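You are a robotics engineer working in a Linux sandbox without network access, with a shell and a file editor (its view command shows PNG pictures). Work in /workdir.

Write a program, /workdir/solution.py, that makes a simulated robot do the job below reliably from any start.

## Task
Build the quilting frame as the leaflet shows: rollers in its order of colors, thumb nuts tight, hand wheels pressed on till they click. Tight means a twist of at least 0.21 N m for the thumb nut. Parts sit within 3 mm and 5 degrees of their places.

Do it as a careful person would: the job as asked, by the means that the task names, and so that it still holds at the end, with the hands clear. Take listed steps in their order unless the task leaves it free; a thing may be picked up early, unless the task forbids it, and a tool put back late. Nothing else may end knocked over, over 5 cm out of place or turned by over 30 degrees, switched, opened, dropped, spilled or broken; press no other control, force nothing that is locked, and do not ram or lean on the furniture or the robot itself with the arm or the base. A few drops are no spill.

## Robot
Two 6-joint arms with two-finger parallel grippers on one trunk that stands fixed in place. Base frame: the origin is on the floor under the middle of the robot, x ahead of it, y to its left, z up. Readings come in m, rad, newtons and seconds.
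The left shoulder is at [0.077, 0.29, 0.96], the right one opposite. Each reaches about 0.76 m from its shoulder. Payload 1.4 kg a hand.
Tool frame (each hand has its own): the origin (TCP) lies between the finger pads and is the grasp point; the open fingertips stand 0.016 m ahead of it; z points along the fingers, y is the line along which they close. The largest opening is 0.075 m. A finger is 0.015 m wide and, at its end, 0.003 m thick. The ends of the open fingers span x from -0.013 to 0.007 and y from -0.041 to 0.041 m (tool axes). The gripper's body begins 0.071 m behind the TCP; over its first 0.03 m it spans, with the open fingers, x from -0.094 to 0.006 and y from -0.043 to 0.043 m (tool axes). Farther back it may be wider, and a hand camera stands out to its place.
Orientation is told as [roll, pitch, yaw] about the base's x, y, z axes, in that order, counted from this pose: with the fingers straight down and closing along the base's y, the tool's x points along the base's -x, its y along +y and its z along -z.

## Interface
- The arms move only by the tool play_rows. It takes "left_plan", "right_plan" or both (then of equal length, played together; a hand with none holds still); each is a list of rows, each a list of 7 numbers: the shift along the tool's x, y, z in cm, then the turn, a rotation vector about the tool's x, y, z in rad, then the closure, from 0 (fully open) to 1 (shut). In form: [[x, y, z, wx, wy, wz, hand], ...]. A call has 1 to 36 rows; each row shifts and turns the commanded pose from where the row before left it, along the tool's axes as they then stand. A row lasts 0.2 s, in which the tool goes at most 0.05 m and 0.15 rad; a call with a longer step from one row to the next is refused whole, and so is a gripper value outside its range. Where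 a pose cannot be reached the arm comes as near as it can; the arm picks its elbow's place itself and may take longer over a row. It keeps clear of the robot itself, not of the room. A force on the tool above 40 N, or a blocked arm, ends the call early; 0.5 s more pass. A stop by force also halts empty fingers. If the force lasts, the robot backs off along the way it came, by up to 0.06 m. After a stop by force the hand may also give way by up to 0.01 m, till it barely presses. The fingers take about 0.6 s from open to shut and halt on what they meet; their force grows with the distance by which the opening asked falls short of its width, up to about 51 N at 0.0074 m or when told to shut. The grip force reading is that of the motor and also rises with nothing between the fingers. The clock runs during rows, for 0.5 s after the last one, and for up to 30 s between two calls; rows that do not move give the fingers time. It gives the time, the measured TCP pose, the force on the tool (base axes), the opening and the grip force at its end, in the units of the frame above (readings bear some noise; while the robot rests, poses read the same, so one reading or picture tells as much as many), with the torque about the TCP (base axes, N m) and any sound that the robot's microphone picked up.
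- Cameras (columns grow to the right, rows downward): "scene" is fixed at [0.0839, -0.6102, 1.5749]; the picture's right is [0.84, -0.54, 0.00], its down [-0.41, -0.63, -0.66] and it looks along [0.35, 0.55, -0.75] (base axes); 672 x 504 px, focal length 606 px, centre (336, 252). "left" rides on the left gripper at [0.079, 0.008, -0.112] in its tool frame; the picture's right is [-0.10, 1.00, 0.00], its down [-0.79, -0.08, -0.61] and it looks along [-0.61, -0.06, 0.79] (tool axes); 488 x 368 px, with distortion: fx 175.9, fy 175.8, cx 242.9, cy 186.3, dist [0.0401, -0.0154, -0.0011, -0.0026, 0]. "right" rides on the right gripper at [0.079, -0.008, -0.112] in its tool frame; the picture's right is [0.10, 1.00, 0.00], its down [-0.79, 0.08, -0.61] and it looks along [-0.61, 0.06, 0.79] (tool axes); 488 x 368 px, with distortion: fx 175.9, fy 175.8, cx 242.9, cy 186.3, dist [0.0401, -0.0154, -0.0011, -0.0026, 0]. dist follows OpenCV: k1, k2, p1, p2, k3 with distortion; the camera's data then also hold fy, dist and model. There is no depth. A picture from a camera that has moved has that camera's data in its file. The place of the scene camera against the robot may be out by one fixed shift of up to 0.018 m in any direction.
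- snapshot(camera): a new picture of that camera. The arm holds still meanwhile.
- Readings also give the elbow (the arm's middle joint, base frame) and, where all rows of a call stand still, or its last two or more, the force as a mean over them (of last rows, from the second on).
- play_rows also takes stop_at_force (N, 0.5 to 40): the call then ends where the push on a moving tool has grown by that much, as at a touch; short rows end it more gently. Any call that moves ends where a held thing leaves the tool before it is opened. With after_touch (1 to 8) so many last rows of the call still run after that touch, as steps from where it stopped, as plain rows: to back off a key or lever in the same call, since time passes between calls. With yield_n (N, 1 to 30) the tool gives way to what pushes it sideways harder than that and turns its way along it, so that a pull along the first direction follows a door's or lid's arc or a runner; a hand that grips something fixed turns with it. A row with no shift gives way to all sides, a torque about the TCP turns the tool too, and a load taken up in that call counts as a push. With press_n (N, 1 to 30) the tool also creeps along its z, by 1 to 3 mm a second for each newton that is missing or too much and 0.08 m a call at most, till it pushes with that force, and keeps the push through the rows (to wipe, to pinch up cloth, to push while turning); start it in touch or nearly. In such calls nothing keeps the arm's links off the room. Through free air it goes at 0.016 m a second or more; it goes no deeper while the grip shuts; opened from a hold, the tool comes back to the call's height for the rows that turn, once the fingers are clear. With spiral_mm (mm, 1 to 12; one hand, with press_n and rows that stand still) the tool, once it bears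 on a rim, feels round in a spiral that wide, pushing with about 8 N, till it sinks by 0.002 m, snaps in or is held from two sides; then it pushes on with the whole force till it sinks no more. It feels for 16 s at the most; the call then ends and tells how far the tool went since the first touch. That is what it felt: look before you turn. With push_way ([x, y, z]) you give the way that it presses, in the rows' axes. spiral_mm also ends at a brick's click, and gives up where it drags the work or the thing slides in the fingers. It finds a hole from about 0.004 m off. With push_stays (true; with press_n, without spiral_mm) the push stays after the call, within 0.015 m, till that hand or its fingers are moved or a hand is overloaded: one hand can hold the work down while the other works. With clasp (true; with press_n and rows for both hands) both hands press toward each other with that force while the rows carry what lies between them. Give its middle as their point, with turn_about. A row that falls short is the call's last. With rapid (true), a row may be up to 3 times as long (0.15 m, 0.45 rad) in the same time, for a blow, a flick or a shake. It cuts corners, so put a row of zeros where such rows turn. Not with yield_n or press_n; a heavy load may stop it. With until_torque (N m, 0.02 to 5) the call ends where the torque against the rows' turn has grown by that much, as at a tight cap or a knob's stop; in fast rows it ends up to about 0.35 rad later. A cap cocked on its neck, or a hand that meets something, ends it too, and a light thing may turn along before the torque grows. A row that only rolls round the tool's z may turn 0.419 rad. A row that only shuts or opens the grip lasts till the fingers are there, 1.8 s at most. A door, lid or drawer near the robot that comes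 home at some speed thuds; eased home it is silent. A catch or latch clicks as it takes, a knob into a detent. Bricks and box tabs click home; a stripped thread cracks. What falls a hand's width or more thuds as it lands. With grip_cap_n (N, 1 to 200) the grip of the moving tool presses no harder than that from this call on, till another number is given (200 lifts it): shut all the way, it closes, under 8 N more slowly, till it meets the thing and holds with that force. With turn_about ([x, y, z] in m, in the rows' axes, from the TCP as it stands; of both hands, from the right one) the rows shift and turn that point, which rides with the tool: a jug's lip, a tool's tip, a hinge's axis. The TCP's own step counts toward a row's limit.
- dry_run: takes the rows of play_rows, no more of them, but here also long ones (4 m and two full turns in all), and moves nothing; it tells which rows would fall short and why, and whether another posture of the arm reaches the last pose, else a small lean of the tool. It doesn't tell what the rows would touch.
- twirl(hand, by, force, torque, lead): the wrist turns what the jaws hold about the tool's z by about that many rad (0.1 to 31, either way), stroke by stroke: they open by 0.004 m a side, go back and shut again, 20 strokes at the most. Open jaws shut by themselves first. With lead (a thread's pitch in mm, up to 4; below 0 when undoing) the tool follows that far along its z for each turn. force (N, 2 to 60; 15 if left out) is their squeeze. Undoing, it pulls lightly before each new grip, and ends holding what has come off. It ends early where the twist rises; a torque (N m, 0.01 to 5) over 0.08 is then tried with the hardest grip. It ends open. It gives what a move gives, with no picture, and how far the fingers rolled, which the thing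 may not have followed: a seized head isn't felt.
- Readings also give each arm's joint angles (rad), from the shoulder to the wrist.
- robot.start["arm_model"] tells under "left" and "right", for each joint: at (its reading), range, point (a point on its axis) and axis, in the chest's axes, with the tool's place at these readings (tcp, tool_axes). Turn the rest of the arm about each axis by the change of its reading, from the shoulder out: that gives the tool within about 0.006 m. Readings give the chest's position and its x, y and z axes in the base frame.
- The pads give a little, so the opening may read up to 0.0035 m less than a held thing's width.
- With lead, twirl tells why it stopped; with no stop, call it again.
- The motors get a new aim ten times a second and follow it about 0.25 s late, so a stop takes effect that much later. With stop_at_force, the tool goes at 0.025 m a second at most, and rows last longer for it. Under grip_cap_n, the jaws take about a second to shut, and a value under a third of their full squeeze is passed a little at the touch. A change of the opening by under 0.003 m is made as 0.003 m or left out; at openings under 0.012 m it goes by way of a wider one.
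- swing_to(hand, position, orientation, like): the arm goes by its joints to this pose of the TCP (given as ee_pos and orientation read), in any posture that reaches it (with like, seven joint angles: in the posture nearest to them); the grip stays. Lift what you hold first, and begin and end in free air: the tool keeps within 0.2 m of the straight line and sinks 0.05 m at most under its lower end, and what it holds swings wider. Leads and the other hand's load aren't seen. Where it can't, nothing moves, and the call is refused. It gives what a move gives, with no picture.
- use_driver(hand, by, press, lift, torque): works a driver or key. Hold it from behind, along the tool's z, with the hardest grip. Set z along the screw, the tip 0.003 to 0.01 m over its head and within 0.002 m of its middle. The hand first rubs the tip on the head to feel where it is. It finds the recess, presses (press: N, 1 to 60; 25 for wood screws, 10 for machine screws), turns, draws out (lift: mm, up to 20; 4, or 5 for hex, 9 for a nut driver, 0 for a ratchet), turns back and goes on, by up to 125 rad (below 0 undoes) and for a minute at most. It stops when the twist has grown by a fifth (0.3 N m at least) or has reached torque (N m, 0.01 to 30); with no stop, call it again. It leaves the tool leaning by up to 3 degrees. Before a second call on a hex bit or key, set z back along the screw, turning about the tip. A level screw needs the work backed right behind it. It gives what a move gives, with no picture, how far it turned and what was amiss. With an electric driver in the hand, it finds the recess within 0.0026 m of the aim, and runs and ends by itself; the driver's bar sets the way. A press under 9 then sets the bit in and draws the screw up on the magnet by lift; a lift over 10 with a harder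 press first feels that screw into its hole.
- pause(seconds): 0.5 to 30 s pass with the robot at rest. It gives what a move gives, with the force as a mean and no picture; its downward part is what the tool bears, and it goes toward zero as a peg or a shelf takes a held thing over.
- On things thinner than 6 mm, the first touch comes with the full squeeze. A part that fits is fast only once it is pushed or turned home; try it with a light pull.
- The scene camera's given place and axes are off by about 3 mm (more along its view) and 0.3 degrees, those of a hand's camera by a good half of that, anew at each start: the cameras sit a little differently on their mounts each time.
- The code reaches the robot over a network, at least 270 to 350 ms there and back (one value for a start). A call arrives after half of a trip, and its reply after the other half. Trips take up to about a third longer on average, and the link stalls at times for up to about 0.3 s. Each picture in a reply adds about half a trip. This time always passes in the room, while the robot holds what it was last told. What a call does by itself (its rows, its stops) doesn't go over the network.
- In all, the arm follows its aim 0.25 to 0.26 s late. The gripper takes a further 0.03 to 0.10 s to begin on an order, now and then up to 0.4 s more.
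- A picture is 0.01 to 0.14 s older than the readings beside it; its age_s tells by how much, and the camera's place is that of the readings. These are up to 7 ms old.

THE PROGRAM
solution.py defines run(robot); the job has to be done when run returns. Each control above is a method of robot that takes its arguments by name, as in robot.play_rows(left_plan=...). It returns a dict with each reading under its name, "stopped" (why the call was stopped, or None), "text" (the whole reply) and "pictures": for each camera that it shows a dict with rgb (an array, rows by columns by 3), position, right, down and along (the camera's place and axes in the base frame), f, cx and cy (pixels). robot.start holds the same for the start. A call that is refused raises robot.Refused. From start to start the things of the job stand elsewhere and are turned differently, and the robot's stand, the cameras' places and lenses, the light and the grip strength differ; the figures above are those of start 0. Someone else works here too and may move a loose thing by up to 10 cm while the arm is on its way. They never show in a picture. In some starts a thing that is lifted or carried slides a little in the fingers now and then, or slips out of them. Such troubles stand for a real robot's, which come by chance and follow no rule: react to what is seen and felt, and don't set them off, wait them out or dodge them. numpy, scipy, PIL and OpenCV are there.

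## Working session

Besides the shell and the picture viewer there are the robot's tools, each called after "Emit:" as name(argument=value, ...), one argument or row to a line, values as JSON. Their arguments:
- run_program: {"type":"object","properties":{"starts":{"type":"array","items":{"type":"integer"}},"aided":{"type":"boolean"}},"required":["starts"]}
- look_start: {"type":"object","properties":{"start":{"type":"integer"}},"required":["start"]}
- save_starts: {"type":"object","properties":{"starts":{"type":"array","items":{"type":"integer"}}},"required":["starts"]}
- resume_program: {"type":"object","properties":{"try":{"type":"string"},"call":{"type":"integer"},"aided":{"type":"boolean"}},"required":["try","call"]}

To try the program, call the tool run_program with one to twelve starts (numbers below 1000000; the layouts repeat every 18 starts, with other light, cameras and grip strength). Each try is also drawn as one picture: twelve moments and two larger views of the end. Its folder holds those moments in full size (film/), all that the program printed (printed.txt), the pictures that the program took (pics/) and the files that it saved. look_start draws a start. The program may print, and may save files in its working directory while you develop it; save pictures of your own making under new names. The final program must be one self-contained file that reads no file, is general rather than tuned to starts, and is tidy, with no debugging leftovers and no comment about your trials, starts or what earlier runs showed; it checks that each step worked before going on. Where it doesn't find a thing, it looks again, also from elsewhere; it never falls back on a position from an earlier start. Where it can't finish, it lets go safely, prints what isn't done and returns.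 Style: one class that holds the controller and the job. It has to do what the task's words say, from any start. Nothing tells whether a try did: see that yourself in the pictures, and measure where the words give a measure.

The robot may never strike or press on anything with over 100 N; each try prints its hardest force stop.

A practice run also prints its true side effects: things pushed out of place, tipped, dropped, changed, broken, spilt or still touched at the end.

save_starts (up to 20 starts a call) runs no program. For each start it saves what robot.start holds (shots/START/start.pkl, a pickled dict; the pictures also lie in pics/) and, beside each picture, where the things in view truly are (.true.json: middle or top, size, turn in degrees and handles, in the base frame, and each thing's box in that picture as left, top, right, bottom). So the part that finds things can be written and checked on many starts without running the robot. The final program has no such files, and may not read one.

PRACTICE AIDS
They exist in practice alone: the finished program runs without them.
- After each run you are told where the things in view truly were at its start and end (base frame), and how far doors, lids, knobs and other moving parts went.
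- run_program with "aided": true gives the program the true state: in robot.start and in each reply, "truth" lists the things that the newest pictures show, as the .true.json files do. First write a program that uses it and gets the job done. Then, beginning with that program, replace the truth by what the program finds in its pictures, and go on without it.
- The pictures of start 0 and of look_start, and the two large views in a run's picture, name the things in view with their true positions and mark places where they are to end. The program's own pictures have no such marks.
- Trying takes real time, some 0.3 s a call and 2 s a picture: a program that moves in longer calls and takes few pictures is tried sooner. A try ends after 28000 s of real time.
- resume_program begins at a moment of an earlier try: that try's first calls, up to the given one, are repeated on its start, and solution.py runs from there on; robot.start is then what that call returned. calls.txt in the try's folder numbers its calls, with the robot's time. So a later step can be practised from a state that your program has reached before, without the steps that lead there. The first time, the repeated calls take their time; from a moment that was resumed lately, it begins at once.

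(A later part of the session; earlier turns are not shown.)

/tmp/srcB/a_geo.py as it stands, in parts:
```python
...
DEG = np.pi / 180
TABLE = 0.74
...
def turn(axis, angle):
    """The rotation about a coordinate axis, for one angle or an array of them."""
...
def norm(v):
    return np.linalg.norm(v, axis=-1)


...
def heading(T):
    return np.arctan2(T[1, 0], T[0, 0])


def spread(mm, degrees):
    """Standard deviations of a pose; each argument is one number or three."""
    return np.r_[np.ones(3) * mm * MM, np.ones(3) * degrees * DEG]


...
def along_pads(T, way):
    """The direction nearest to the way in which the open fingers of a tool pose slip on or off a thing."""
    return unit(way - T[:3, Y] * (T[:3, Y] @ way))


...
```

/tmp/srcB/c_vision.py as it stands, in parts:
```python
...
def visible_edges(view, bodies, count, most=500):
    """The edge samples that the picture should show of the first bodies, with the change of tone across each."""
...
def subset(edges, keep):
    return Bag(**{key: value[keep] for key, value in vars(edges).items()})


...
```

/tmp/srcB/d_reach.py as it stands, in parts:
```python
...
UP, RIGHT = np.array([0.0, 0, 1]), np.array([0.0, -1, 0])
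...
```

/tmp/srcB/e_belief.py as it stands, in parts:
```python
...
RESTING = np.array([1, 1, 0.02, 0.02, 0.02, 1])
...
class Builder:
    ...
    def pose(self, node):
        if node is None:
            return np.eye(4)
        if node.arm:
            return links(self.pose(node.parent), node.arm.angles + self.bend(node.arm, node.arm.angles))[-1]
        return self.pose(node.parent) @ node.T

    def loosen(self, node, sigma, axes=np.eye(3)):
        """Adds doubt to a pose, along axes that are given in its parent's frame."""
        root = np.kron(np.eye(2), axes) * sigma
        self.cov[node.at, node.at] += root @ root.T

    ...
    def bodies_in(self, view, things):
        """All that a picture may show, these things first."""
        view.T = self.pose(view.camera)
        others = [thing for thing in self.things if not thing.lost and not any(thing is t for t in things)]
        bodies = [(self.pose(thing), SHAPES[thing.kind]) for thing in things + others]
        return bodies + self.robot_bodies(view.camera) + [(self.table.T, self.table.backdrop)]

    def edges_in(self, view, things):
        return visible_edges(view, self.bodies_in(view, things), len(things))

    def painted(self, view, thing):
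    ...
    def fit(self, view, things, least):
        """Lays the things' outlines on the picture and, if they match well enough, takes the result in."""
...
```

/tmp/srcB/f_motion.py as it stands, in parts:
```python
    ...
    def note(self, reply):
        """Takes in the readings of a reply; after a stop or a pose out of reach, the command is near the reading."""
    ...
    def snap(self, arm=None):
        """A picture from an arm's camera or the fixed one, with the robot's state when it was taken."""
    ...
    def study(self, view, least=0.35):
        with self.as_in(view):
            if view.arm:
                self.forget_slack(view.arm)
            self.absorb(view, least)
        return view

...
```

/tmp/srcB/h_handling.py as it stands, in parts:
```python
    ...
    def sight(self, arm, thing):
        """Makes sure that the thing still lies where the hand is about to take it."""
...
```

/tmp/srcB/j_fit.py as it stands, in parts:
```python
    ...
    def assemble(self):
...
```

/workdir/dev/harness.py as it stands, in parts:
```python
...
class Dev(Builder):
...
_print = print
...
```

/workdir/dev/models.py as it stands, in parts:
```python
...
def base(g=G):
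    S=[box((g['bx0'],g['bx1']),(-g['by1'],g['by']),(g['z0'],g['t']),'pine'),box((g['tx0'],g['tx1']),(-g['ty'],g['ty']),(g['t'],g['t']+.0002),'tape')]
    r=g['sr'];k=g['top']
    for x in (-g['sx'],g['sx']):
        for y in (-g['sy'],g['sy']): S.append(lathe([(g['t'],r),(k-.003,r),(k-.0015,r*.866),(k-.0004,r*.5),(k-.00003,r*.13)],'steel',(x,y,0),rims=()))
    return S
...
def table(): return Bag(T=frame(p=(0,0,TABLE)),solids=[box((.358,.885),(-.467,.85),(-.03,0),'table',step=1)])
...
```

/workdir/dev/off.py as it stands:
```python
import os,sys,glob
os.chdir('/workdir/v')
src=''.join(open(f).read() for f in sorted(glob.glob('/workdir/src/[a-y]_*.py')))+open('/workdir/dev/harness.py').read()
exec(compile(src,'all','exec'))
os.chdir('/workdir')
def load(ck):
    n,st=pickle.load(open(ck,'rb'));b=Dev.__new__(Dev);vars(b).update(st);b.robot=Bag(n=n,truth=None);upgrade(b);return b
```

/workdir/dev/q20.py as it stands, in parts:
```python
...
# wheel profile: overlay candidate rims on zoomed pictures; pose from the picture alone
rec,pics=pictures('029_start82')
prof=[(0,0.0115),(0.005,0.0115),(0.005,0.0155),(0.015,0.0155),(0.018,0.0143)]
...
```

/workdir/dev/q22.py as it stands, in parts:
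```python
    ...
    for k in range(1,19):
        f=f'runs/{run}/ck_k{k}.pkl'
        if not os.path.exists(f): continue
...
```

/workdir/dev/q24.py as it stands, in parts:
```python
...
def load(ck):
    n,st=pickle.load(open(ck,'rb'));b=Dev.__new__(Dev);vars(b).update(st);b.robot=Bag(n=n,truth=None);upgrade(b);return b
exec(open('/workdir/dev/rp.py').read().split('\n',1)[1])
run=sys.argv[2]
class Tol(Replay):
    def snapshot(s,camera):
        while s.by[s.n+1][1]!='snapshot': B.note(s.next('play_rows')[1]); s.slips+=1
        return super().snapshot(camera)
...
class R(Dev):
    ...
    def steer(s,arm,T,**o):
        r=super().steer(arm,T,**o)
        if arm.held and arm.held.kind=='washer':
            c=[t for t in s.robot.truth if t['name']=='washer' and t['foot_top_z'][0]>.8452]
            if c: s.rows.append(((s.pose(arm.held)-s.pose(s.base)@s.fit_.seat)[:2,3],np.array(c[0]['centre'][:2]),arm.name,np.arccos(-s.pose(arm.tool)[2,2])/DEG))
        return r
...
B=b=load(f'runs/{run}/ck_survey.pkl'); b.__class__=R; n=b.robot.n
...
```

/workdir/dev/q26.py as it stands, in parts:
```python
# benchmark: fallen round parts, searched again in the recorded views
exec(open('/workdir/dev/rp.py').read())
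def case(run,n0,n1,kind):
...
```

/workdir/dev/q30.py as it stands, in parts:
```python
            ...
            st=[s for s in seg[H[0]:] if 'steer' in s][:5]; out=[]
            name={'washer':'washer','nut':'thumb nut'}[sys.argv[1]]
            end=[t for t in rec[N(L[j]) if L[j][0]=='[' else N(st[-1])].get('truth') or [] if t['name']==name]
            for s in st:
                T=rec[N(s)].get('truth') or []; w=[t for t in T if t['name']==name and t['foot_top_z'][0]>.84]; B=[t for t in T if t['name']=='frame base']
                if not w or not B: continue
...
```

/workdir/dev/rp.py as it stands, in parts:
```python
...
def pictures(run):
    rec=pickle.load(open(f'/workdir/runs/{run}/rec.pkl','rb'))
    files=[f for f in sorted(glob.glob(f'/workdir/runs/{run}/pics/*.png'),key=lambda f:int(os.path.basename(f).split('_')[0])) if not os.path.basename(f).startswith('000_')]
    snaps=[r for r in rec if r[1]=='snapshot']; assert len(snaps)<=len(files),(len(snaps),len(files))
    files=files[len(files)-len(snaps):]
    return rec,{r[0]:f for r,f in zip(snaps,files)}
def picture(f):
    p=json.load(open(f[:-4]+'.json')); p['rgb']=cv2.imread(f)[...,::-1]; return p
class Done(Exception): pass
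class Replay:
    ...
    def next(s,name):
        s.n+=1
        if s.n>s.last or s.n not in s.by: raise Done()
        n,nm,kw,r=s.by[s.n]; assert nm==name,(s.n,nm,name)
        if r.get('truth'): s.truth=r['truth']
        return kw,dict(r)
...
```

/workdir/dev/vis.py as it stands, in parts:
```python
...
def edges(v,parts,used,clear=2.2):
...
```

```bash
cd /workdir; cat > dev/q31.py <<'EOF'
exec(open('/workdir/dev/rp.py').read())
rows=[]
for a in sys.argv[1:]:
    run,*ns=a.split(':'); rec,pics=pictures('029_start'+run); row=[]
    for n in ns:
        n=int(n); n=min(pics,key=lambda k:abs(k-n)); p=picture(pics[n]); im=p['rgb'][::-1,::-1,::-1]
        c=im[150:230,205:285]; c=cv2.resize(c,None,fx=6,fy=6,interpolation=cv2.INTER_LANCZOS4); c=np.clip(255*(c/255.)**.7,0,255).astype(np.uint8)
        cv2.putText(c,'%s:%d'%(run,n),(4,16),0,.55,(0,255,255),1); row.append(c)
    rows.append(np.vstack(row))
cv2.imwrite('v/a.png',np.hstack(rows))
EOF
python3 dev/q31.py 74:371:377 75:368:374 79:368:374
```

```text
(no output)
```

View /workdir/v/a.png

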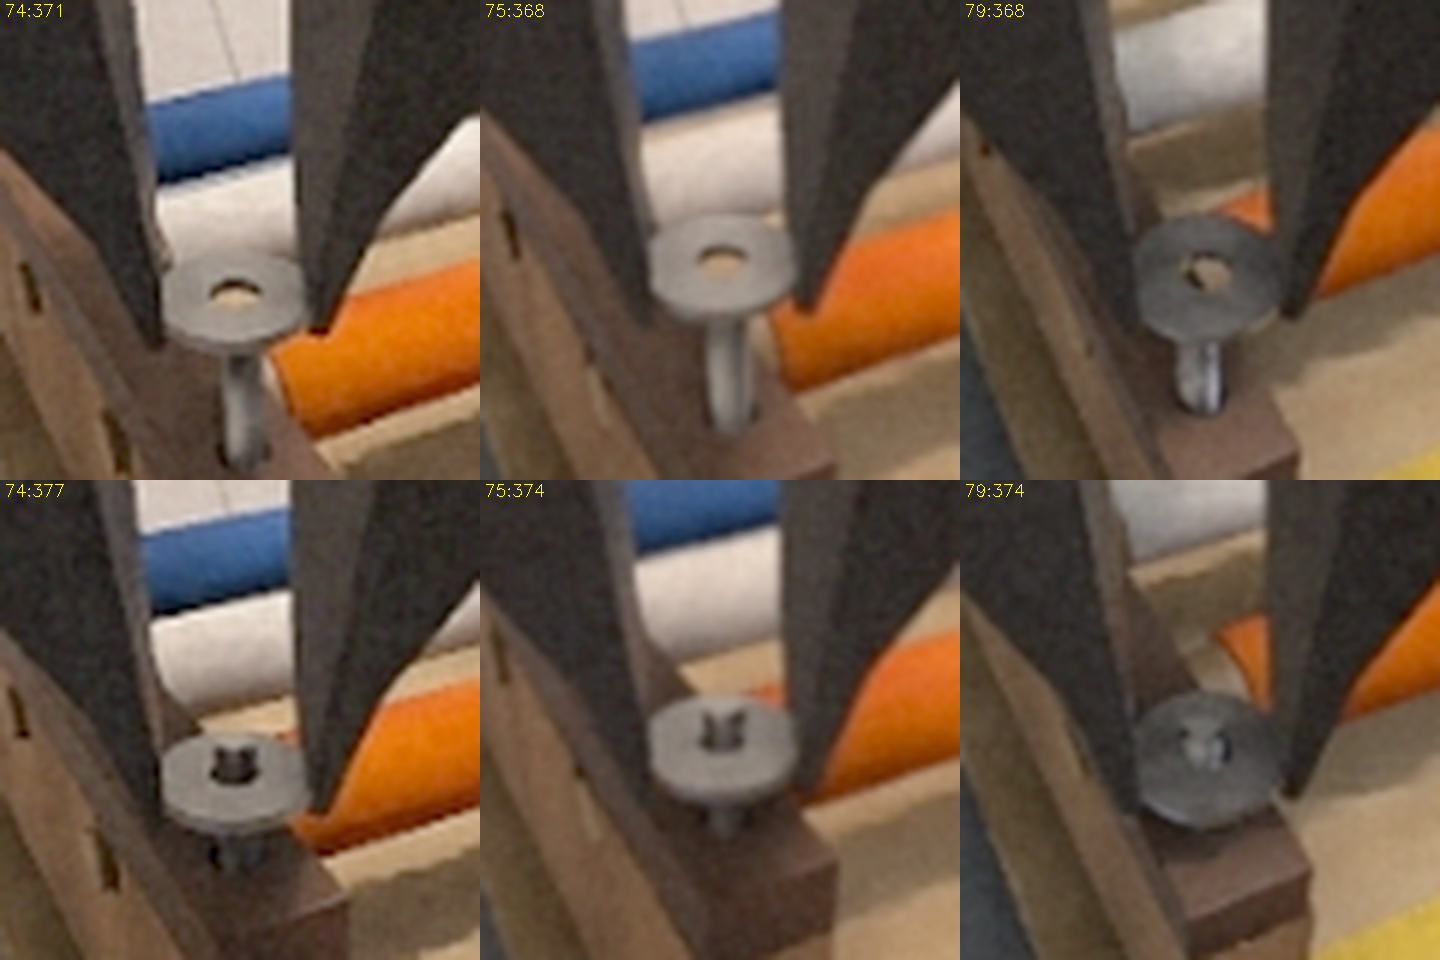

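```bash
cd /workdir; for k in 74 75 79; do awk '/PUT washer \[ 0.093 -0.1/{f=1} f&&/HELD/{c++} f&&c==1&&/look|steer/{print; n++} n>=10{exit}' runs/029_start$k/log.txt | cut -c1-100; echo; done > /tmp/o.txt; cat /tmp/o.txt; a=$(grep look /tmp/o.txt | awk '{print $5}' | tr '\n' ' '); echo $a; set -- $a; sed -i 's/im\[150:230,205:285\]/im[125:205,205:285]/' dev/q31.py; python3 dev/q31.py 74:$2:$3 75:$5:$6 79:$8:$9
```

```text
[342 t=758 w=883] look 342 left jump [-0.02   0.024 -0.004  0.01  -0.01  -0.019] ba8/14 bl8/52 ch7/1
[343 t=761 w=887]   steer l err [-2.4 -0.1 -2.3  0.3  0.2  0.3] F [1.6, -1.8, 1.7] z 126.9
[344 t=763 w=889]   steer l err [-1.   0.4  1.8 -0.1  0.1  0.2] F [-0.4, 0.3, 2.9] z 127.0
[345 t=763 w=890] look 345 left jump [ 0.563  0.356 -0.243  0.034 -0.002  0.109] ba9/13 bl9/87 ch3/2
[346 t=766 w=892]   steer l err [-0.1  1.1 -0.9 -0.   0.1  0.3] F [-7.6, 5.8, 0.6] z 121.3
[347 t=767 w=894]   steer l err [-0.3  0.6 -0.6  0.   0.2  0.3] F [-7.7, 6.3, -0.2] z 118.6
[348 t=769 w=897]   steer l err [ 0.1  0.1  0.7 -0.   0.1  0.3] F [-0.2, -0.9, 2.5] z 116.9
[349 t=771 w=901]   steer l err [ 0.2 -0.8  0.1 -0.3 -0.2  0.2] F [-1.6, 1.6, 1.8] z 113.2
[350 t=772 w=904]   steer l err [-0.3 -0.6 -1.8 -0.1 -0.   0.1] F [-8.5, 5.5, 1.2] z 108.3
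[351 t=772 w=906] look 351 left jump [ 0.228 -0.191 -0.004 -0.023 -0.017  0.023] ba8/11 bl9/121 ch3/

[339 t=801 w=962] look 339 left jump [-0.086  0.11   0.095  0.01  -0.007  0.001] ba4/12 bl9/64 ch5/2
[340 t=805 w=966]   steer l err [-0.1  1.6 -1.8  0.4  0.4  0.2] F [0.8, -1.9, 2.1] z 126.3
[341 t=806 w=968]   steer l err [ 0.4  0.6  0.   0.2 -0.1 -0.2] F [3.9, -3.3, 1.0] z 124.1
[342 t=806 w=969] look 342 left jump [ 0.717  1.257 -0.729  0.11   0.001  0.068] ba2/14 bl9/112 ch2/
[343 t=809 w=972]   steer l err [ 1.   0.7  0.2  0.  -0.1 -0.2] F [1.3, -0.9, 2.0] z 121.2
[344 t=811 w=974]   steer l err [ 0.4  0.  -0.8  0.1 -0.  -0.3] F [-2.5, 2.7, 1.2] z 117.2
[345 t=812 w=976]   steer l err [ 0.4 -0.   1.7  0.1 -0.  -0.3] F [-2.3, 3.4, 1.5] z 116.7
[346 t=814 w=979]   steer l err [ 0.3 -0.8  0.8 -0.2 -0.1 -0.4] F [0.0, -0.1, 2.8] z 112.9
[347 t=816 w=984]   steer l err [ 0.1 -0.6  1.  -0.   0.1 -0.4] F [-1.1, 0.8, 2.6] z 110.0
[348 t=816 w=986] look 348 left jump [-0.252 -0.527  0.864 -0.087  0.041  0.025] ba4/12 bl8/130 ch2/

[335 t=738 w=867] look 335 left jump [ 0.047  0.012  0.024  0.008  0.008 -0.033] ba5/12 bl9/53 ch6/2
[336 t=742 w=871]   steer l err [-1.4  0.1 -0.5  0.3  0.   0.1] F [-0.4, -0.2, 2.8] z 128.7
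[337 t=743 w=873]   steer l err [-1.4  0.2 -1.4  0.4  0.2  0.1] F [-3.6, 3.1, 1.4] z 123.9
[338 t=743 w=874] look 338 left jump [ 0.622  0.518  0.001  0.043 -0.041  0.111] ba4/14 bl9/88 ch3/3
[339 t=745 w=876]   steer l err [-1.8 -0.1 -0.9  0.1  0.2 -0.2] F [1.8, -0.9, -1.5] z 121.4
[340 t=747 w=878]   steer l err [-0.4 -1.3  1.  -0.2 -0.1 -0.2] F [-6.0, 5.0, 0.5] z 120.3
[341 t=749 w=880]   steer l err [ 0.1 -1.3  1.2 -0.3  0.  -0.3] F [-7.9, 5.8, -0.1] z 117.5
[342 t=751 w=884]   steer l err [ 0.9 -1.5  1.2 -0.4 -0.2 -0.2] F [1.2, -0.3, 2.1] z 114.5
[343 t=752 w=888]   steer l err [ 1.  -1.4  1.3 -0.5 -0.4 -0.2] F [0.7, -1.9, 2.1] z 111.6
[344 t=752 w=890] look 344 left jump [-0.021 -0.206  0.024  0.011 -0.003 -0.007] ba5/12 bl9/87 ch3/4

342 345 351 339 342 348 335 338 344
```

View /workdir/v/a.png

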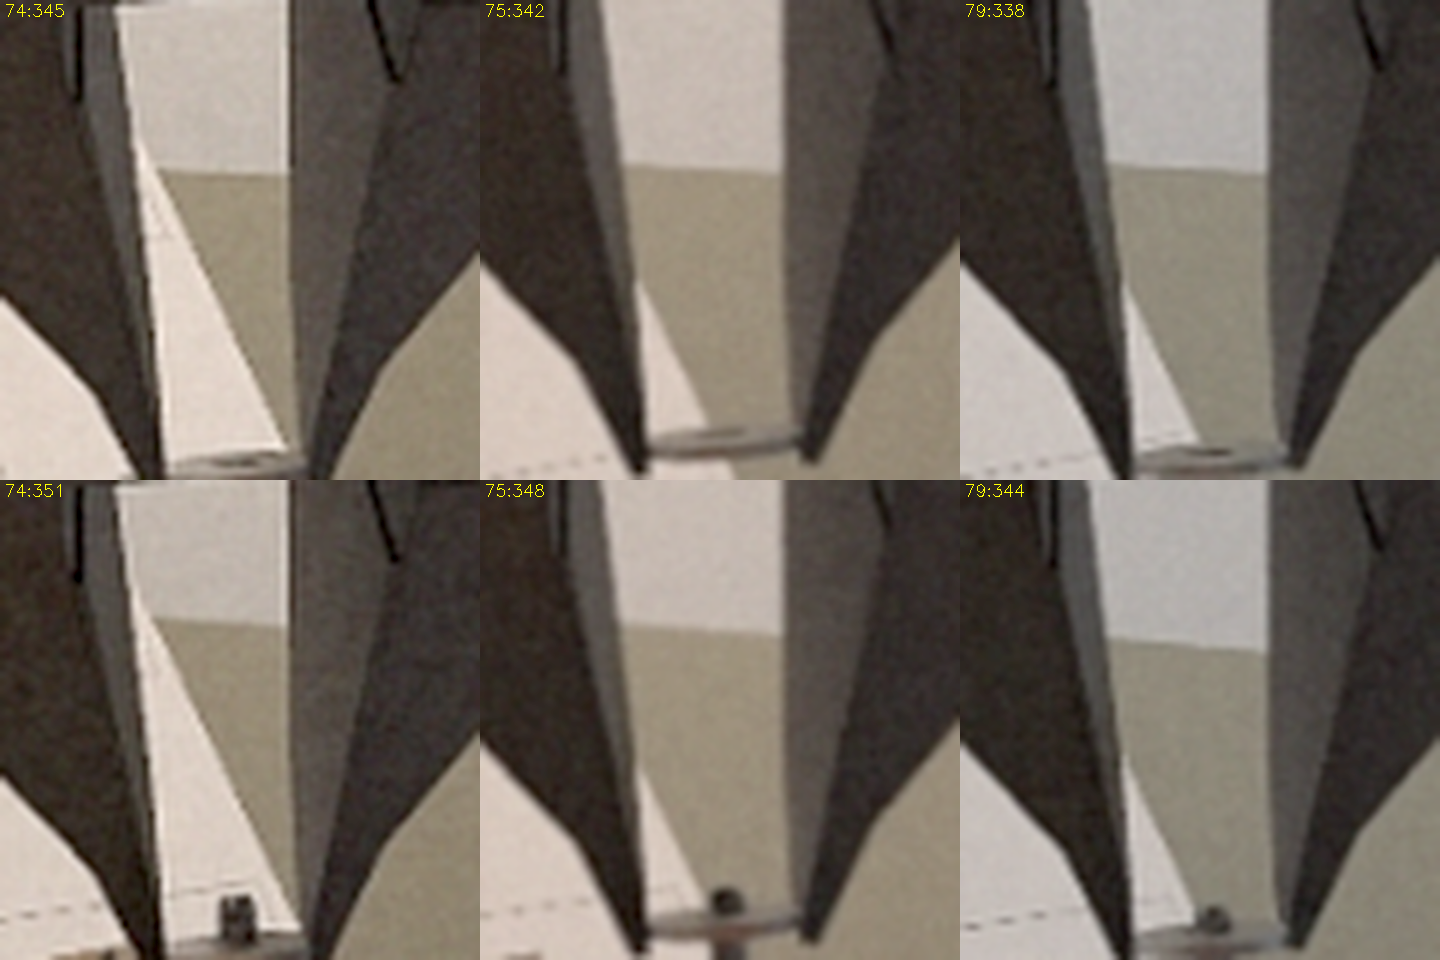

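```bash
cd /workdir; python3 - <<'EOF'
def sub(f,*pairs):
    s=open(f).read()
    for a,b in pairs:
        assert a in s,(f,a); s=s.replace(a,b)
    open(f,'w').write(s)
sub('/tmp/srcB/e_belief.py',("        return visible_edges(view, self.bodies_in(view, things), len(things))\n",
"""        edges = visible_edges(view, self.bodies_in(view, things), len(things))
        near = getattr(view, 'near', None)
        return edges if near is None else subset(edges, (norm(edges.local[:, :2] - near[:2]) < 0.005) & (edges.local[:, 2] > 0.08))
"""))
EOF
cat > dev/q32.py <<'EOF'
# lateral belief error of held washers/nuts against their studs, without and with a stud-only fit
exec(open('/workdir/dev/q24.py').read().split("run=sys.argv[2]")[0])
class Tol(Replay):
    def snapshot(s,camera):
        while s.by[s.n+1][1]!='snapshot': B.note(s.next('play_rows')[1])
        return super().snapshot(camera)
    def play_rows(s,**k):
        if s.by[s.n+1][1]=='snapshot': return B.reply
        return super().play_rows()
class R(Dev):
    save_views=False
    def checkpoint(s,n): pass
    def put(s,f): s.fit_=f; super().put(f)
    def look_at_held(s,arm,slide=1,far=False):
        v=super().look_at_held(arm,slide,far)
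        if slide!=0.3: return v
        f=s.fit_; name={'washer':'washer','nut':'thumb nut'}[f.kind]; Rr=s.robot
        y=s.pose(arm.tool)[:3,Y]; fw=np.cross(UP,y)[:2]; fw*=np.sign(fw[0]); y=y[:2]
        bel=lambda:(s.pose(arm.held)-s.pose(s.base)@f.seat)[:2,3]
        T=Rr.truth; w=[t for t in T if t['name']==name and t['foot_top_z'][0]>.84]; Bs=[t for t in T if t['name']=='frame base']
        if not w or not Bs: raise Done()
        a=np.radians((Bs[0]['yaw']+135-heading(s.table.T)/DEG)%90-45)+heading(s.table.T); stud=np.array(Bs[0]['centre'][:2])+turn(Z,a)[:2,:2]@f.seat[:2,3]
        later=[np.array(t['centre'][:2]) for n in range(Rr.n+7,Rr.n+13) for t in Rr.by[n][3].get('truth') or [] if t['name']==name and t['foot_top_z'][0]<.84 and norm(np.array(t['centre'][:2])-stud)<.003]
        if later: stud=.3*stud+.7*np.mean(later,0)
        true=np.array(w[0]['centre'][:2])-stud; e0=bel()-true; m0=s.base.match
        s.loosen(arm.tool,spread((0,1.5,0),0)); v.near=f.seat[:3,3]; ok=s.fit(v,[s.base],0.35); e1=bel()-true
        _print(run[-2:],f.kind,f.seat[:2,3],arm.name[0],'t%.0f'%(np.arccos(-s.pose(arm.tool)[2,2])/DEG),'fwd %.1f lat %.1f -> %.1f'%(1e3*e0@fw,1e3*e0@y,1e3*e1@y),ok,'m %.2f -> %.2f /%.0f'%(m0,s.base.match,s.base.shown),len(later),flush=True)
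        raise Done()
for run in sys.argv[3:]:
  for k in sys.argv[2].split(','):
    try: B=b=load(f'runs/{run}/ck_k{k}.pkl')
    except FileNotFoundError: continue
    b.__class__=R; b.robot=Tol(run,b.robot.n)
    try: b.assemble()
    except Done: pass
    except Exception as e: _print(run,k,'ERR',b.robot.n,repr(e)[:100])
EOF
export OMP_NUM_THREADS=1 OPENBLAS_NUM_THREADS=1
(python3 dev/q32.py /tmp/srcB 7,8,9,10 029_start{72,73,74,75,76} > v/q32a.txt 2>&1 &); timeout 570 python3 dev/q32.py /tmp/srcB 7,8,9,10 029_start{78,79,80,81,82} > v/q32b.txt 2>&1; sleep 5; cat v/q32[ab].txt | sort -k3,4
```

```text
72 washer [ 0.093 -0.1  ] l t48 fwd -1.6 lat -0.5 -> -0.7 True m 0.55 -> 0.69 /9 0
73 washer [ 0.093 -0.1  ] l t52 fwd -3.8 lat -1.1 -> -1.9 True m 0.48 -> 0.97 /12 0
74 washer [ 0.093 -0.1  ] l t50 fwd 0.9 lat -1.2 -> -1.1 True m 0.87 -> 0.93 /12 6
75 washer [ 0.093 -0.1  ] l t51 fwd 2.0 lat -1.7 -> -0.2 True m 0.16 -> 0.75 /13 6
76 washer [ 0.093 -0.1  ] l t50 fwd 0.7 lat 0.1 -> 0.5 True m 0.72 -> 0.88 /13 6
78 washer [ 0.093 -0.1  ] l t50 fwd 1.6 lat -0.7 -> -0.1 True m 0.46 -> 0.51 /13 6
79 washer [ 0.093 -0.1  ] l t50 fwd 2.9 lat 0.1 -> 0.8 True m 0.39 -> 0.74 /14 6
80 washer [ 0.093 -0.1  ] l t50 fwd -0.1 lat -0.6 -> -0.2 True m 0.55 -> 0.68 /13 0
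81 washer [ 0.093 -0.1  ] l t46 fwd 2.2 lat -0.6 -> 0.2 True m 0.35 -> 0.57 /13 6
82 washer [ 0.093 -0.1  ] l t51 fwd 1.6 lat 0.1 -> 1.4 True m 0.35 -> 0.66 /13 0
72 washer [-0.093  0.1  ] l t50 fwd 2.1 lat -0.1 -> -1.6 True m 0.53 -> 0.91 /15 6
73 washer [-0.093  0.1  ] l t19 fwd 2.4 lat 0.4 -> -0.0 True m 0.88 -> 0.92 /11 6
74 washer [-0.093  0.1  ] l t25 fwd 1.3 lat 0.3 -> 0.3 True m 0.83 -> 0.92 /12 6
75 washer [-0.093  0.1  ] l t20 fwd 0.2 lat 0.1 -> -0.2 True m 0.84 -> 0.87 /13 6
76 washer [-0.093  0.1  ] l t1 fwd 0.3 lat -0.9 -> -0.8 True m 0.89 -> 0.83 /6 6
78 washer [-0.093  0.1  ] l t1 fwd 1.1 lat 0.7 -> 0.3 True m 0.79 -> 0.65 /12 6
79 washer [-0.093  0.1  ] l t5 fwd 0.5 lat 1.4 -> 1.0 True m 0.89 -> 0.96 /10 6
80 washer [-0.093  0.1  ] l t1 fwd 0.4 lat 1.0 -> 0.8 True m 0.75 -> 0.84 /4 6
81 washer [-0.093  0.1  ] l t1 fwd 0.4 lat -0.2 -> -0.4 True m 0.82 -> 0.55 /6 6
82 washer [-0.093  0.1  ] l t5 fwd 0.4 lat 1.3 -> 1.5 True m 0.76 -> 0.80 /11 6
72 washer [-0.093 -0.1  ] l t31 fwd -1.8 lat 0.6 -> 0.3 True m 0.65 -> 0.88 /12 6
73 washer [-0.093 -0.1  ] l t30 fwd 1.8 lat 0.2 -> 0.2 True m 0.92 -> 0.92 /13 6
74 washer [-0.093 -0.1  ] l t19 fwd 0.4 lat -0.3 -> -0.1 True m 0.86 -> 0.99 /14 6
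75 washer [-0.093 -0.1  ] l t31 fwd 0.3 lat -0.7 -> -0.6 True m 0.73 -> 0.89 /12 6
76 washer [-0.093 -0.1  ] l t25 fwd 1.6 lat -1.0 -> -0.8 True m 0.84 -> 0.80 /15 6
78 washer [-0.093 -0.1  ] l t26 fwd 0.4 lat 0.3 -> 0.1 True m 0.81 -> 0.77 /13 6
79 washer [-0.093 -0.1  ] l t25 fwd 1.1 lat 0.2 -> 0.1 True m 0.85 -> 0.95 /13 6
80 washer [-0.093 -0.1  ] l t30 fwd 0.3 lat -0.1 -> -0.4 True m 0.72 -> 0.66 /12 6
81 washer [-0.093 -0.1  ] l t1 fwd 0.5 lat -0.5 -> -0.5 False m 0.50 -> 0.00 /0 6
82 washer [-0.093 -0.1  ] l t25 fwd 0.0 lat 0.5 -> 0.7 True m 0.72 -> 0.61 /11 6
72 washer [0.093 0.1  ] l t50 fwd 0.5 lat 0.3 -> -0.2 True m 0.49 -> 0.74 /13 6
73 washer [0.093 0.1  ] l t50 fwd 2.4 lat -0.2 -> -1.4 True m 0.32 -> 0.84 /14 6
74 washer [0.093 0.1  ] l t41 fwd 1.3 lat 0.0 -> -0.3 True m 0.68 -> 0.72 /14 6
75 washer [0.093 0.1  ] l t35 fwd -1.3 lat -1.1 -> -0.7 True m 0.64 -> 0.92 /14 0
76 washer [0.093 0.1  ] l t36 fwd -6.1 lat -0.4 -> -0.5 True m 0.70 -> 0.75 /8 6
78 washer [0.093 0.1  ] l t30 fwd 0.5 lat 0.5 -> 0.3 True m 0.41 -> 0.91 /14 6
79 washer [0.093 0.1  ] l t30 fwd 2.0 lat 0.2 -> -0.3 True m 0.41 -> 0.85 /11 6
80 washer [0.093 0.1  ] l t36 fwd 1.1 lat 0.6 -> 0.2 True m 0.56 -> 0.78 /14 6
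81 washer [0.093 0.1  ] l t30 fwd 0.1 lat 0.1 -> 0.0 True m 0.61 -> 0.78 /14 6
82 washer [0.093 0.1  ] l t31 fwd 1.2 lat 0.8 -> 0.5 True m 0.39 -> 0.75 /14 6
```

```bash
cd /workdir; cat > dev/q33.py <<'EOF'
# forward belief error of held washers through the looks; variants of the slide prior
exec(open('/workdir/dev/q32.py').read().split("class R(Dev)")[0])
VAR=os.environ.get('VAR','a')
class R(Dev):
    save_views=False
    def checkpoint(s,n): pass
    def put(s,f): s.fit_=f; s.trace=[]; super().put(f)
    def loosen(s,node,sigma,*a):
        arm=[x for x in s.arms.values() if x.held is node]
        if arm and VAR=='g' and 0<sigma[0]<.002 and sigma[1]>0:
            g=along_pads(np.eye(4),s.pose(arm[0].tool)[2,:3]); i=node.at.start; s.cov[i:i+3,i:i+3]+=np.outer(g,g)*sigma[0]**2
            sigma=sigma*(.25,1,.25,1,1,1)
        super().loosen(node,sigma,*a)
    def look_at_held(s,arm,slide=1,far=False):
        if not s.trace: s.trace.append(arm.held.T)
        v=super().look_at_held(arm,slide,far); s.trace.append(arm.held.T)
        if slide!=0.3: return v
        f=s.fit_; name={'washer':'washer','nut':'thumb nut'}[f.kind]; Rr=s.robot
        y=s.pose(arm.tool)[:3,Y]; fw3=np.cross(UP,y); fw3*=np.sign(fw3[0]); fw=fw3[:2]; y=y[:2]
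        bel=lambda:(s.pose(arm.held)-s.pose(s.base)@f.seat)[:2,3]
        T=Rr.truth; w=[t for t in T if t['name']==name and t['foot_top_z'][0]>.84]; Bs=[t for t in T if t['name']=='frame base']
        if not w or not Bs: raise Done()
        a=np.radians((Bs[0]['yaw']+135-heading(s.table.T)/DEG)%90-45)+heading(s.table.T); stud=np.array(Bs[0]['centre'][:2])+turn(Z,a)[:2,:2]@f.seat[:2,3]
        later=[np.array(t['centre'][:2]) for n in range(Rr.n+7,Rr.n+13) for t in Rr.by[n][3].get('truth') or [] if t['name']==name and t['foot_top_z'][0]<.84 and norm(np.array(t['centre'][:2])-stud)<.003]
        if later: stud=.3*stud+.7*np.mean(later,0)
        true=np.array(w[0]['centre'][:2])-stud; e0=bel()-true; Rt=s.pose(arm.tool)[:3,:3]
        sb=(s.pose(s.base)@f.seat)[:2,3]-stud
        _print(run[-2:],f.kind,f.seat[:2,3],arm.name[0],'t%.0f'%(np.arccos(-s.pose(arm.tool)[2,2])/DEG),'fwd %.1f lat %.1f'%(1e3*e0@fw,1e3*e0@y),'moves fwd',np.array([fw3@Rt@(T-s.trace[0])[:3,3]*1e3 for T in s.trace[1:]]).round(1),'up',np.array([Rt[2]@(T-s.trace[0])[:3,3]*1e3 for T in s.trace[1:]]).round(1),len(later),flush=True)
        raise Done()
exec('for run in'+open('/workdir/dev/q32.py').read().split("for run in")[1])
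EOF
export OMP_NUM_THREADS=1 OPENBLAS_NUM_THREADS=1
(VAR=a python3 dev/q33.py /tmp/srcB 7,8,9,10 029_start{72,73,74,75,76,78,79,80,81,82} > v/q33a.txt 2>&1 &); VAR=g timeout 575 python3 dev/q33.py /tmp/srcB 7,8,9,10 029_start{72,73,74,75,76,78,79,80,81,82} > v/q33g.txt 2>&1; paste <(sort -k3,4 v/q33a.txt) <(sort -k3,4 v/q33g.txt | grep -o 'fwd [-0-9.]* lat')
```

```text
72 washer [ 0.093 -0.1  ] l t48 fwd -1.6 lat -0.5 moves fwd [0.  0.8 0.9] up [0.1 0.5 0.6] 0	fwd -1.7 lat
73 washer [ 0.093 -0.1  ] l t52 fwd -3.8 lat -1.1 moves fwd [0.1 0.3 0.4] up [0.6 1.5 1.5] 0	fwd -4.1 lat
74 washer [ 0.093 -0.1  ] l t50 fwd 0.9 lat -1.2 moves fwd [0.1 0.1 0.1] up [0.3 0.3 0.3] 6	fwd 0.8 lat
75 washer [ 0.093 -0.1  ] l t51 fwd 2.0 lat -1.7 moves fwd [0.1 0.2 0.2] up [0.4 0.8 0.8] 6	fwd 1.9 lat
76 washer [ 0.093 -0.1  ] l t50 fwd 0.7 lat 0.1 moves fwd [0.1 1.2 1.2] up [0.6 0.2 0.4] 6	fwd 0.5 lat
78 washer [ 0.093 -0.1  ] l t50 fwd 1.6 lat -0.7 moves fwd [0.  0.1 0.2] up [0.2 0.8 0.8] 6	fwd 1.5 lat
79 washer [ 0.093 -0.1  ] l t50 fwd 2.9 lat 0.1 moves fwd [ 0.1  0.  -0. ] up [0.5 0.5 0.4] 6	fwd 3.0 lat
80 washer [ 0.093 -0.1  ] l t50 fwd -0.1 lat -0.6 moves fwd [-0.  0.  0.] up [-0.2  0.2  0.2] 0	fwd -0.1 lat
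81 washer [ 0.093 -0.1  ] l t46 fwd 2.2 lat -0.6 moves fwd [-0.2  0.1  0.1] up [-0.6  0.9  0.9] 6	fwd 2.0 lat
82 washer [ 0.093 -0.1  ] l t51 fwd 1.6 lat 0.1 moves fwd [0.1 0.  0. ] up [0.5 0.8 0.8] 0	fwd 1.6 lat
72 washer [-0.093  0.1  ] l t50 fwd 2.1 lat -0.1 moves fwd [-0.1  0.   0.1] up [-0.9 -0.9 -0.9] 6	fwd 2.0 lat
73 washer [-0.093  0.1  ] l t19 fwd 2.4 lat 0.4 moves fwd [-0.4 -0.2 -0.2] up [-0.5 -0.2 -0.2] 6	fwd 2.5 lat
74 washer [-0.093  0.1  ] l t25 fwd 1.3 lat 0.3 moves fwd [0.2 0.4 0.4] up [0.2 0.1 0.2] 6	fwd 1.0 lat
75 washer [-0.093  0.1  ] l t20 fwd 0.2 lat 0.1 moves fwd [0.1 1.1 1.3] up [0.2 0.9 0.9] 6	fwd -0.8 lat
76 washer [-0.093  0.1  ] l t1 fwd 0.3 lat -0.9 moves fwd [-0.3 -0.1 -0. ] up [-0.4 -0.6 -0.6] 6	fwd 0.2 lat
78 washer [-0.093  0.1  ] l t1 fwd 1.1 lat 0.7 moves fwd [-0.3 -0.3 -0.3] up [-0.3 -0.3 -0.4] 6	fwd 1.2 lat
79 washer [-0.093  0.1  ] l t5 fwd 0.5 lat 1.4 moves fwd [-0.1 -0.2 -0.2] up [0.  0.1 0. ] 6	fwd 0.5 lat
80 washer [-0.093  0.1  ] l t1 fwd 0.4 lat 1.0 moves fwd [-0.   0.3  0.3] up [-0.   0.2  0.1] 6	fwd 0.1 lat
81 washer [-0.093  0.1  ] l t1 fwd 0.4 lat -0.2 moves fwd [0.3 0.2 0.4] up [0.2 0.1 0.2] 6	fwd 0.4 lat
82 washer [-0.093  0.1  ] l t5 fwd 0.4 lat 1.3 moves fwd [-0.3 -0.3 -0.3] up [-0.3 -0.1 -0. ] 6	fwd 0.5 lat
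72 washer [-0.093 -0.1  ] l t31 fwd -1.8 lat 0.6 moves fwd [0.5 0.8 0.9] up [0.8 0.8 0.8] 6	fwd -2.4 lat
73 washer [-0.093 -0.1  ] l t30 fwd 1.8 lat 0.2 moves fwd [0.1 0.3 0.3] up [0.1 0.3 0.3] 6	fwd 1.5 lat
74 washer [-0.093 -0.1  ] l t19 fwd 0.4 lat -0.3 moves fwd [-0.1 -0.   0.1] up [-0.1  0.  -0. ] 6	fwd 0.3 lat
75 washer [-0.093 -0.1  ] l t31 fwd 0.3 lat -0.7 moves fwd [-0.1  2.6  2.9] up [-0.1  2.6  2.5] 6	fwd 0.3 lat
76 washer [-0.093 -0.1  ] l t25 fwd 1.6 lat -1.0 moves fwd [0.1 0.5 0.5] up [ 0.  -0.1 -0.2] 6	fwd 1.3 lat
78 washer [-0.093 -0.1  ] l t26 fwd 0.4 lat 0.3 moves fwd [-0.1 -0.2 -0.2] up [-0.2 -0.1 -0. ] 6	fwd 0.5 lat
79 washer [-0.093 -0.1  ] l t25 fwd 1.1 lat 0.2 moves fwd [ 0.3 -0.1 -0.1] up [0.5 0.6 0.6] 6	fwd 1.3 lat
80 washer [-0.093 -0.1  ] l t30 fwd 0.3 lat -0.1 moves fwd [-0.1 -0.1 -0.2] up [-0.1 -0.  -0. ] 6	fwd 0.4 lat
81 washer [-0.093 -0.1  ] l t1 fwd 0.5 lat -0.5 moves fwd [ 0.  -0.   0.1] up [ 0.  -0.   0.1] 6	fwd 0.3 lat
82 washer [-0.093 -0.1  ] l t25 fwd 0.0 lat 0.5 moves fwd [ 0.1 -0.2 -0.2] up [0.2 0.2 0.3] 6	fwd 0.2 lat
72 washer [0.093 0.1  ] l t50 fwd 0.5 lat 0.3 moves fwd [0.  0.1 0.2] up [0.2 0.1 0.1] 6	fwd 0.3 lat
73 washer [0.093 0.1  ] l t50 fwd 2.4 lat -0.2 moves fwd [-0.   0.2  0.3] up [-0.  0.  0.] 6	fwd 2.2 lat
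74 washer [0.093 0.1  ] l t41 fwd 1.3 lat 0.0 moves fwd [0.2 0.4 0.4] up [0.1 0.1 0. ] 6	fwd 1.0 lat
75 washer [0.093 0.1  ] l t35 fwd -1.3 lat -1.1 moves fwd [ 0.  -0.  -0.1] up [0.1 0.1 0.1] 0	fwd -1.2 lat
76 washer [0.093 0.1  ] l t36 fwd -6.1 lat -0.4 moves fwd [ 0.1 -5.1 -5.1] up [  0.1 -13.2 -13.2] 6	fwd -6.0 lat
78 washer [0.093 0.1  ] l t30 fwd 0.5 lat 0.5 moves fwd [0.4 0.4 0.4] up [0.6 0.6 0.6] 6	fwd 0.3 lat
79 washer [0.093 0.1  ] l t30 fwd 2.0 lat 0.2 moves fwd [ 0.  -0.1 -0.2] up [0.3 0.4 0.4] 6	fwd 2.1 lat
80 washer [0.093 0.1  ] l t36 fwd 1.1 lat 0.6 moves fwd [0.2 0.2 0.2] up [0.4 0.4 0.4] 6	fwd 1.0 lat
81 washer [0.093 0.1  ] l t30 fwd 0.1 lat 0.1 moves fwd [0.5 0.5 0.6] up [0.8 0.7 0.7] 6	fwd -0.2 lat
82 washer [0.093 0.1  ] l t31 fwd 1.2 lat 0.8 moves fwd [ 0.1  0.1 -0. ] up [0.2 0.4 0.4] 6	fwd 1.2 lat
```

```bash
cd /workdir; python3 - <<'EOF'
s=open('dev/q33.py').read()
s=s.replace("    def loosen(s,node,sigma,*a):",'''    def sight(s,arm,thing):
        s.nth=getattr(s,'nth',0)+1; before=s.pose(thing); v=s.snap(arm); again=s.nth%2==0; y=s.pose(arm.tool)[:3,Y]; fw=np.cross(UP,y); fw*=np.sign(fw[0])
        if again: s.study(v)
        m=thing.match
        if not again or thing.match<.4:
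            Dev.loosen(s,thing,spread(2.5,1.5)*RESTING+(VAR=='z')*spread((0,0,.5),0)); s.study(v)
        s.trace2=getattr(s,'trace2','')+' %.1f(%.1f)'%(1e3*fw@(s.pose(thing)-before)[:3,3],m if again else thing.match)
    def loosen(s,node,sigma,*a):''').replace("len(later),flush","s.trace2,'z %.1f'%(1e3*(arm.held.origin[2,3]-TABLE)),flush")
open('dev/q34.py','w').write(s)
EOF
export OMP_NUM_THREADS=1 OPENBLAS_NUM_THREADS=1
(VAR=t python3 dev/q34.py /tmp/srcB 7,8,9,10 029_start{72,73,74,75,76,78,79,80,81,82} > v/q33t.txt 2>&1 &); VAR=z timeout 575 python3 dev/q34.py /tmp/srcB 7,8,9,10 029_start{72,73,74,75,76,78,79,80,81,82} > v/q33z.txt 2>&1; sleep 3; paste <(sort -k3,4 v/q33a.txt| grep -o 'fwd [-0-9.]* lat') <(sort -k3,4 v/q33t.txt | grep -o 'fwd [-0-9.]* lat') <(sort -k3,4 v/q33z.txt) | cut -c1-170
```

```text
fwd -1.6 lat	fwd -1.6 lat	72 washer [ 0.093 -0.1  ] l t48 fwd -1.5 lat -0.5 moves fwd [0.  0.8 0.9] up [0.1 0.5 0.7]  0.0(0.6) 0.0(0.4) z 15.0
fwd -3.8 lat	fwd -3.6 lat	73 washer [ 0.093 -0.1  ] l t52 fwd -3.6 lat -1.1 moves fwd [0.1 0.3 0.3] up [0.8 1.5 1.5]  -0.0(0.5) 0.1(0.6) z 15.0
fwd 0.9 lat	fwd 0.9 lat	74 washer [ 0.093 -0.1  ] l t50 fwd 0.7 lat -1.2 moves fwd [0.1 0.1 0.1] up [0.3 0.2 0.2]  0.2(0.7) -0.0(0.6) z 15.1
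fwd 2.0 lat	fwd 2.3 lat	75 washer [ 0.093 -0.1  ] l t51 fwd 1.7 lat -1.7 moves fwd [0.1 0.2 0.2] up [0.4 0.7 0.7]  0.4(0.6) -0.0(0.6) z 15.1
fwd 0.7 lat	fwd 0.5 lat	76 washer [ 0.093 -0.1  ] l t50 fwd 0.2 lat 0.1 moves fwd [0.1 1.2 1.1] up [0.6 0.1 0.3]  1.4(0.5) -0.2(0.7) z 15.1
fwd 1.6 lat	fwd 1.8 lat	78 washer [ 0.093 -0.1  ] l t50 fwd 1.7 lat -0.7 moves fwd [0.  0.1 0.2] up [0.2 0.8 0.8]  0.1(0.6) 0.1(0.3) z 15.0
fwd 2.9 lat	fwd 1.6 lat	79 washer [ 0.093 -0.1  ] l t50 fwd 1.2 lat 0.2 moves fwd [0.1 0.  0. ] up [0.4 0.4 0.4]  0.5(0.6) -0.3(0.5) z 15.3
fwd -0.1 lat	fwd 0.2 lat	80 washer [ 0.093 -0.1  ] l t50 fwd 0.2 lat -0.6 moves fwd [-0.  0. -0.] up [-0.2  0.2  0.2]  0.2(0.7) 0.1(0.5) z 15.0
fwd 2.2 lat	fwd 2.1 lat	81 washer [ 0.093 -0.1  ] l t46 fwd 2.1 lat -0.6 moves fwd [-0.2  0.1  0.1] up [-0.6  0.9  0.9]  1.7(0.7) -0.1(0.4) z 15.1
fwd 1.6 lat	fwd 0.9 lat	82 washer [ 0.093 -0.1  ] l t51 fwd 0.7 lat 0.2 moves fwd [0. 0. 0.] up [0.4 0.7 0.8]  1.1(0.5) -0.2(0.5) z 15.2
fwd 2.1 lat	fwd 2.9 lat	72 washer [-0.093  0.1  ] l t50 fwd 3.3 lat -0.1 moves fwd [-0.1 -0.   0. ] up [-0.9 -0.9 -0.9]  0.0(0.5) 0.4(0.6) z 14.8
fwd 2.4 lat	fwd 2.3 lat	73 washer [-0.093  0.1  ] l t19 fwd 2.1 lat 0.5 moves fwd [-0.3 -0.1 -0.1] up [-0.4 -0.1 -0.2]  0.1(0.9) 0.1(0.7) z 15.1
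fwd 1.3 lat	fwd 1.2 lat	74 washer [-0.093  0.1  ] l t25 fwd 1.2 lat 0.3 moves fwd [0.2 0.4 0.5] up [0.2 0.1 0.2]  0.4(0.8) 0.1(0.7) z 15.1
fwd 0.2 lat	fwd 0.1 lat	75 washer [-0.093  0.1  ] l t20 fwd 0.1 lat 0.0 moves fwd [0.1 1.1 1.2] up [0.2 1.  0.9]  0.2(0.9) 0.0(0.8) z 15.0
fwd 0.3 lat	fwd 0.2 lat	76 washer [-0.093  0.1  ] l t1 fwd 0.2 lat -0.9 moves fwd [-0.3 -0.2 -0.1] up [-0.4 -0.6 -0.6]  1.3(0.9) 0.0(0.5) z 15.0
fwd 1.1 lat	fwd 1.2 lat	78 washer [-0.093  0.1  ] l t1 fwd 1.2 lat 0.7 moves fwd [-0.5 -0.6 -0.5] up [-0.4 -0.4 -0.5]  0.5(0.9) -0.1(0.7) z 15.0
fwd 0.5 lat	fwd 0.5 lat	79 washer [-0.093  0.1  ] l t5 fwd 0.5 lat 1.4 moves fwd [-0.1 -0.3 -0.2] up [-0.  0.  0.]  0.7(0.9) -0.2(0.8) z 15.0
fwd 0.4 lat	fwd 0.3 lat	80 washer [-0.093  0.1  ] l t1 fwd 0.3 lat 1.0 moves fwd [-0.   0.4  0.3] up [0.  0.2 0.1]  0.2(0.9) -0.0(0.8) z 15.0
fwd 0.4 lat	fwd 0.4 lat	81 washer [-0.093  0.1  ] l t1 fwd 0.4 lat -0.2 moves fwd [0.3 0.2 0.4] up [0.2 0.2 0.3]  0.2(0.9) -0.0(0.7) z 15.0
fwd 0.4 lat	fwd 0.2 lat	82 washer [-0.093  0.1  ] l t5 fwd 0.2 lat 1.4 moves fwd [-0.2 -0.2 -0.1] up [-0.1  0.   0.1]  0.5(0.8) -0.1(0.7) z 15.0
fwd -1.8 lat	fwd -1.8 lat	72 washer [-0.093 -0.1  ] l t31 fwd -1.8 lat 0.6 moves fwd [0.5 0.8 0.9] up [0.8 0.8 0.8]  0.1(0.8) 0.1(0.5) z 15.0
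fwd 1.8 lat	fwd 1.8 lat	73 washer [-0.093 -0.1  ] l t30 fwd 1.7 lat 0.2 moves fwd [0.1 0.3 0.4] up [0.2 0.3 0.2]  -0.0(0.4) -0.9(0.6) z 15.1
fwd 0.4 lat	fwd 0.4 lat	74 washer [-0.093 -0.1  ] l t19 fwd 0.3 lat -0.3 moves fwd [-0.1 -0.   0.1] up [-0.1  0.  -0. ]  0.2(0.9) -0.0(0.9) z 15.1
fwd 0.3 lat	fwd 0.5 lat	75 washer [-0.093 -0.1  ] l t31 fwd 0.6 lat -0.7 moves fwd [-0.1  2.6  2.9] up [-0.2  2.6  2.5]  0.5(0.8) -0.0(0.6) z 15.0
fwd 1.6 lat	fwd 1.6 lat	76 washer [-0.093 -0.1  ] l t25 fwd 1.5 lat -1.0 moves fwd [0.1 0.5 0.6] up [ 0.  -0.1 -0.1]  0.8(0.9) 0.1(0.8) z 15.0
fwd 0.4 lat	fwd 0.2 lat	78 washer [-0.093 -0.1  ] l t26 fwd 0.1 lat 0.3 moves fwd [-0.1 -0.1 -0.1] up [-0.1 -0.   0. ]  0.3(0.9) 0.1(0.7) z 15.1
fwd 1.1 lat	fwd 0.7 lat	79 washer [-0.093 -0.1  ] l t25 fwd 0.7 lat 0.2 moves fwd [ 0.4  0.1 -0. ] up [0.7 0.7 0.8]  -0.0(0.9) 0.1(0.5) z 15.1
fwd 0.3 lat	fwd 0.1 lat	80 washer [-0.093 -0.1  ] l t30 fwd -0.0 lat -0.0 moves fwd [-0.1 -0.1 -0.1] up [-0.1  0.   0. ]  0.6(0.8) 0.0(0.7) z 15.1
fwd 0.5 lat	fwd 1.0 lat	81 washer [-0.093 -0.1  ] l t1 fwd 1.0 lat -0.4 moves fwd [-0.2  0.1  0.2] up [-0.1 -0.1  0. ]  0.9(0.9) -0.1(0.7) z 15.0
fwd 0.0 lat	fwd -0.6 lat	82 washer [-0.093 -0.1  ] l t25 fwd -0.6 lat 0.5 moves fwd [ 0.1 -0.  -0.1] up [0.3 0.4 0.5]  0.4(0.9) 0.0(0.7) z 15.1
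fwd 0.5 lat	fwd 0.3 lat	72 washer [0.093 0.1  ] l t50 fwd 0.6 lat 0.4 moves fwd [0.1 0.1 0.2] up [0.3 0.2 0.2]  0.0(0.5) 0.2(0.3) z 14.9
fwd 2.4 lat	fwd 2.4 lat	73 washer [0.093 0.1  ] l t50 fwd 2.4 lat -0.2 moves fwd [-0.   0.2  0.3] up [-0.1 -0.  -0. ]  -0.0(0.5) 0.0(0.6) z 15.0
fwd 1.3 lat	fwd 1.1 lat	74 washer [0.093 0.1  ] l t41 fwd 1.1 lat 0.0 moves fwd [0.2 0.4 0.4] up [0.2 0.1 0.1]  -0.0(0.8) 0.1(0.5) z 15.0
fwd -1.3 lat	fwd -1.4 lat	75 washer [0.093 0.1  ] l t35 fwd -1.5 lat -1.1 moves fwd [ 0.  -0.  -0.1] up [0.1 0.1 0.1]  0.2(0.9) 0.1(0.7) z 15.1
fwd -6.1 lat	fwd -1.0 lat	76 washer [0.093 0.1  ] l t36 fwd -0.2 lat -0.3 moves fwd [0.1 0.8 0.9] up [0.3 1.3 1.3]  0.3(0.9) -0.0(0.6) z 15.1
fwd 0.5 lat	fwd 0.3 lat	78 washer [0.093 0.1  ] l t30 fwd 0.2 lat 0.5 moves fwd [0.4 0.4 0.4] up [0.6 0.7 0.7]  0.3(0.7) 0.1(0.7) z 15.1
fwd 2.0 lat	fwd 1.9 lat	79 washer [0.093 0.1  ] l t30 fwd 1.8 lat 0.2 moves fwd [ 0.  -0.1 -0.1] up [0.3 0.5 0.5]  0.2(0.9) -0.1(0.8) z 15.1
fwd 1.1 lat	fwd 0.9 lat	80 washer [0.093 0.1  ] l t36 fwd 0.8 lat 0.6 moves fwd [0.2 0.2 0.2] up [0.4 0.4 0.5]  0.0(0.7) 0.1(0.6) z 15.1
fwd 0.1 lat	fwd -0.0 lat	81 washer [0.093 0.1  ] l t30 fwd -0.4 lat 0.1 moves fwd [0.5 0.6 0.6] up [0.8 0.8 0.8]  0.2(0.8) 0.0(0.8) z 15.1
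fwd 1.2 lat	fwd 1.3 lat	82 washer [0.093 0.1  ] l t31 fwd 1.1 lat 0.8 moves fwd [ 0.   0.  -0.1] up [0.2 0.4 0.3]  0.3(0.8) 0.0(0.7) z 15.1
```

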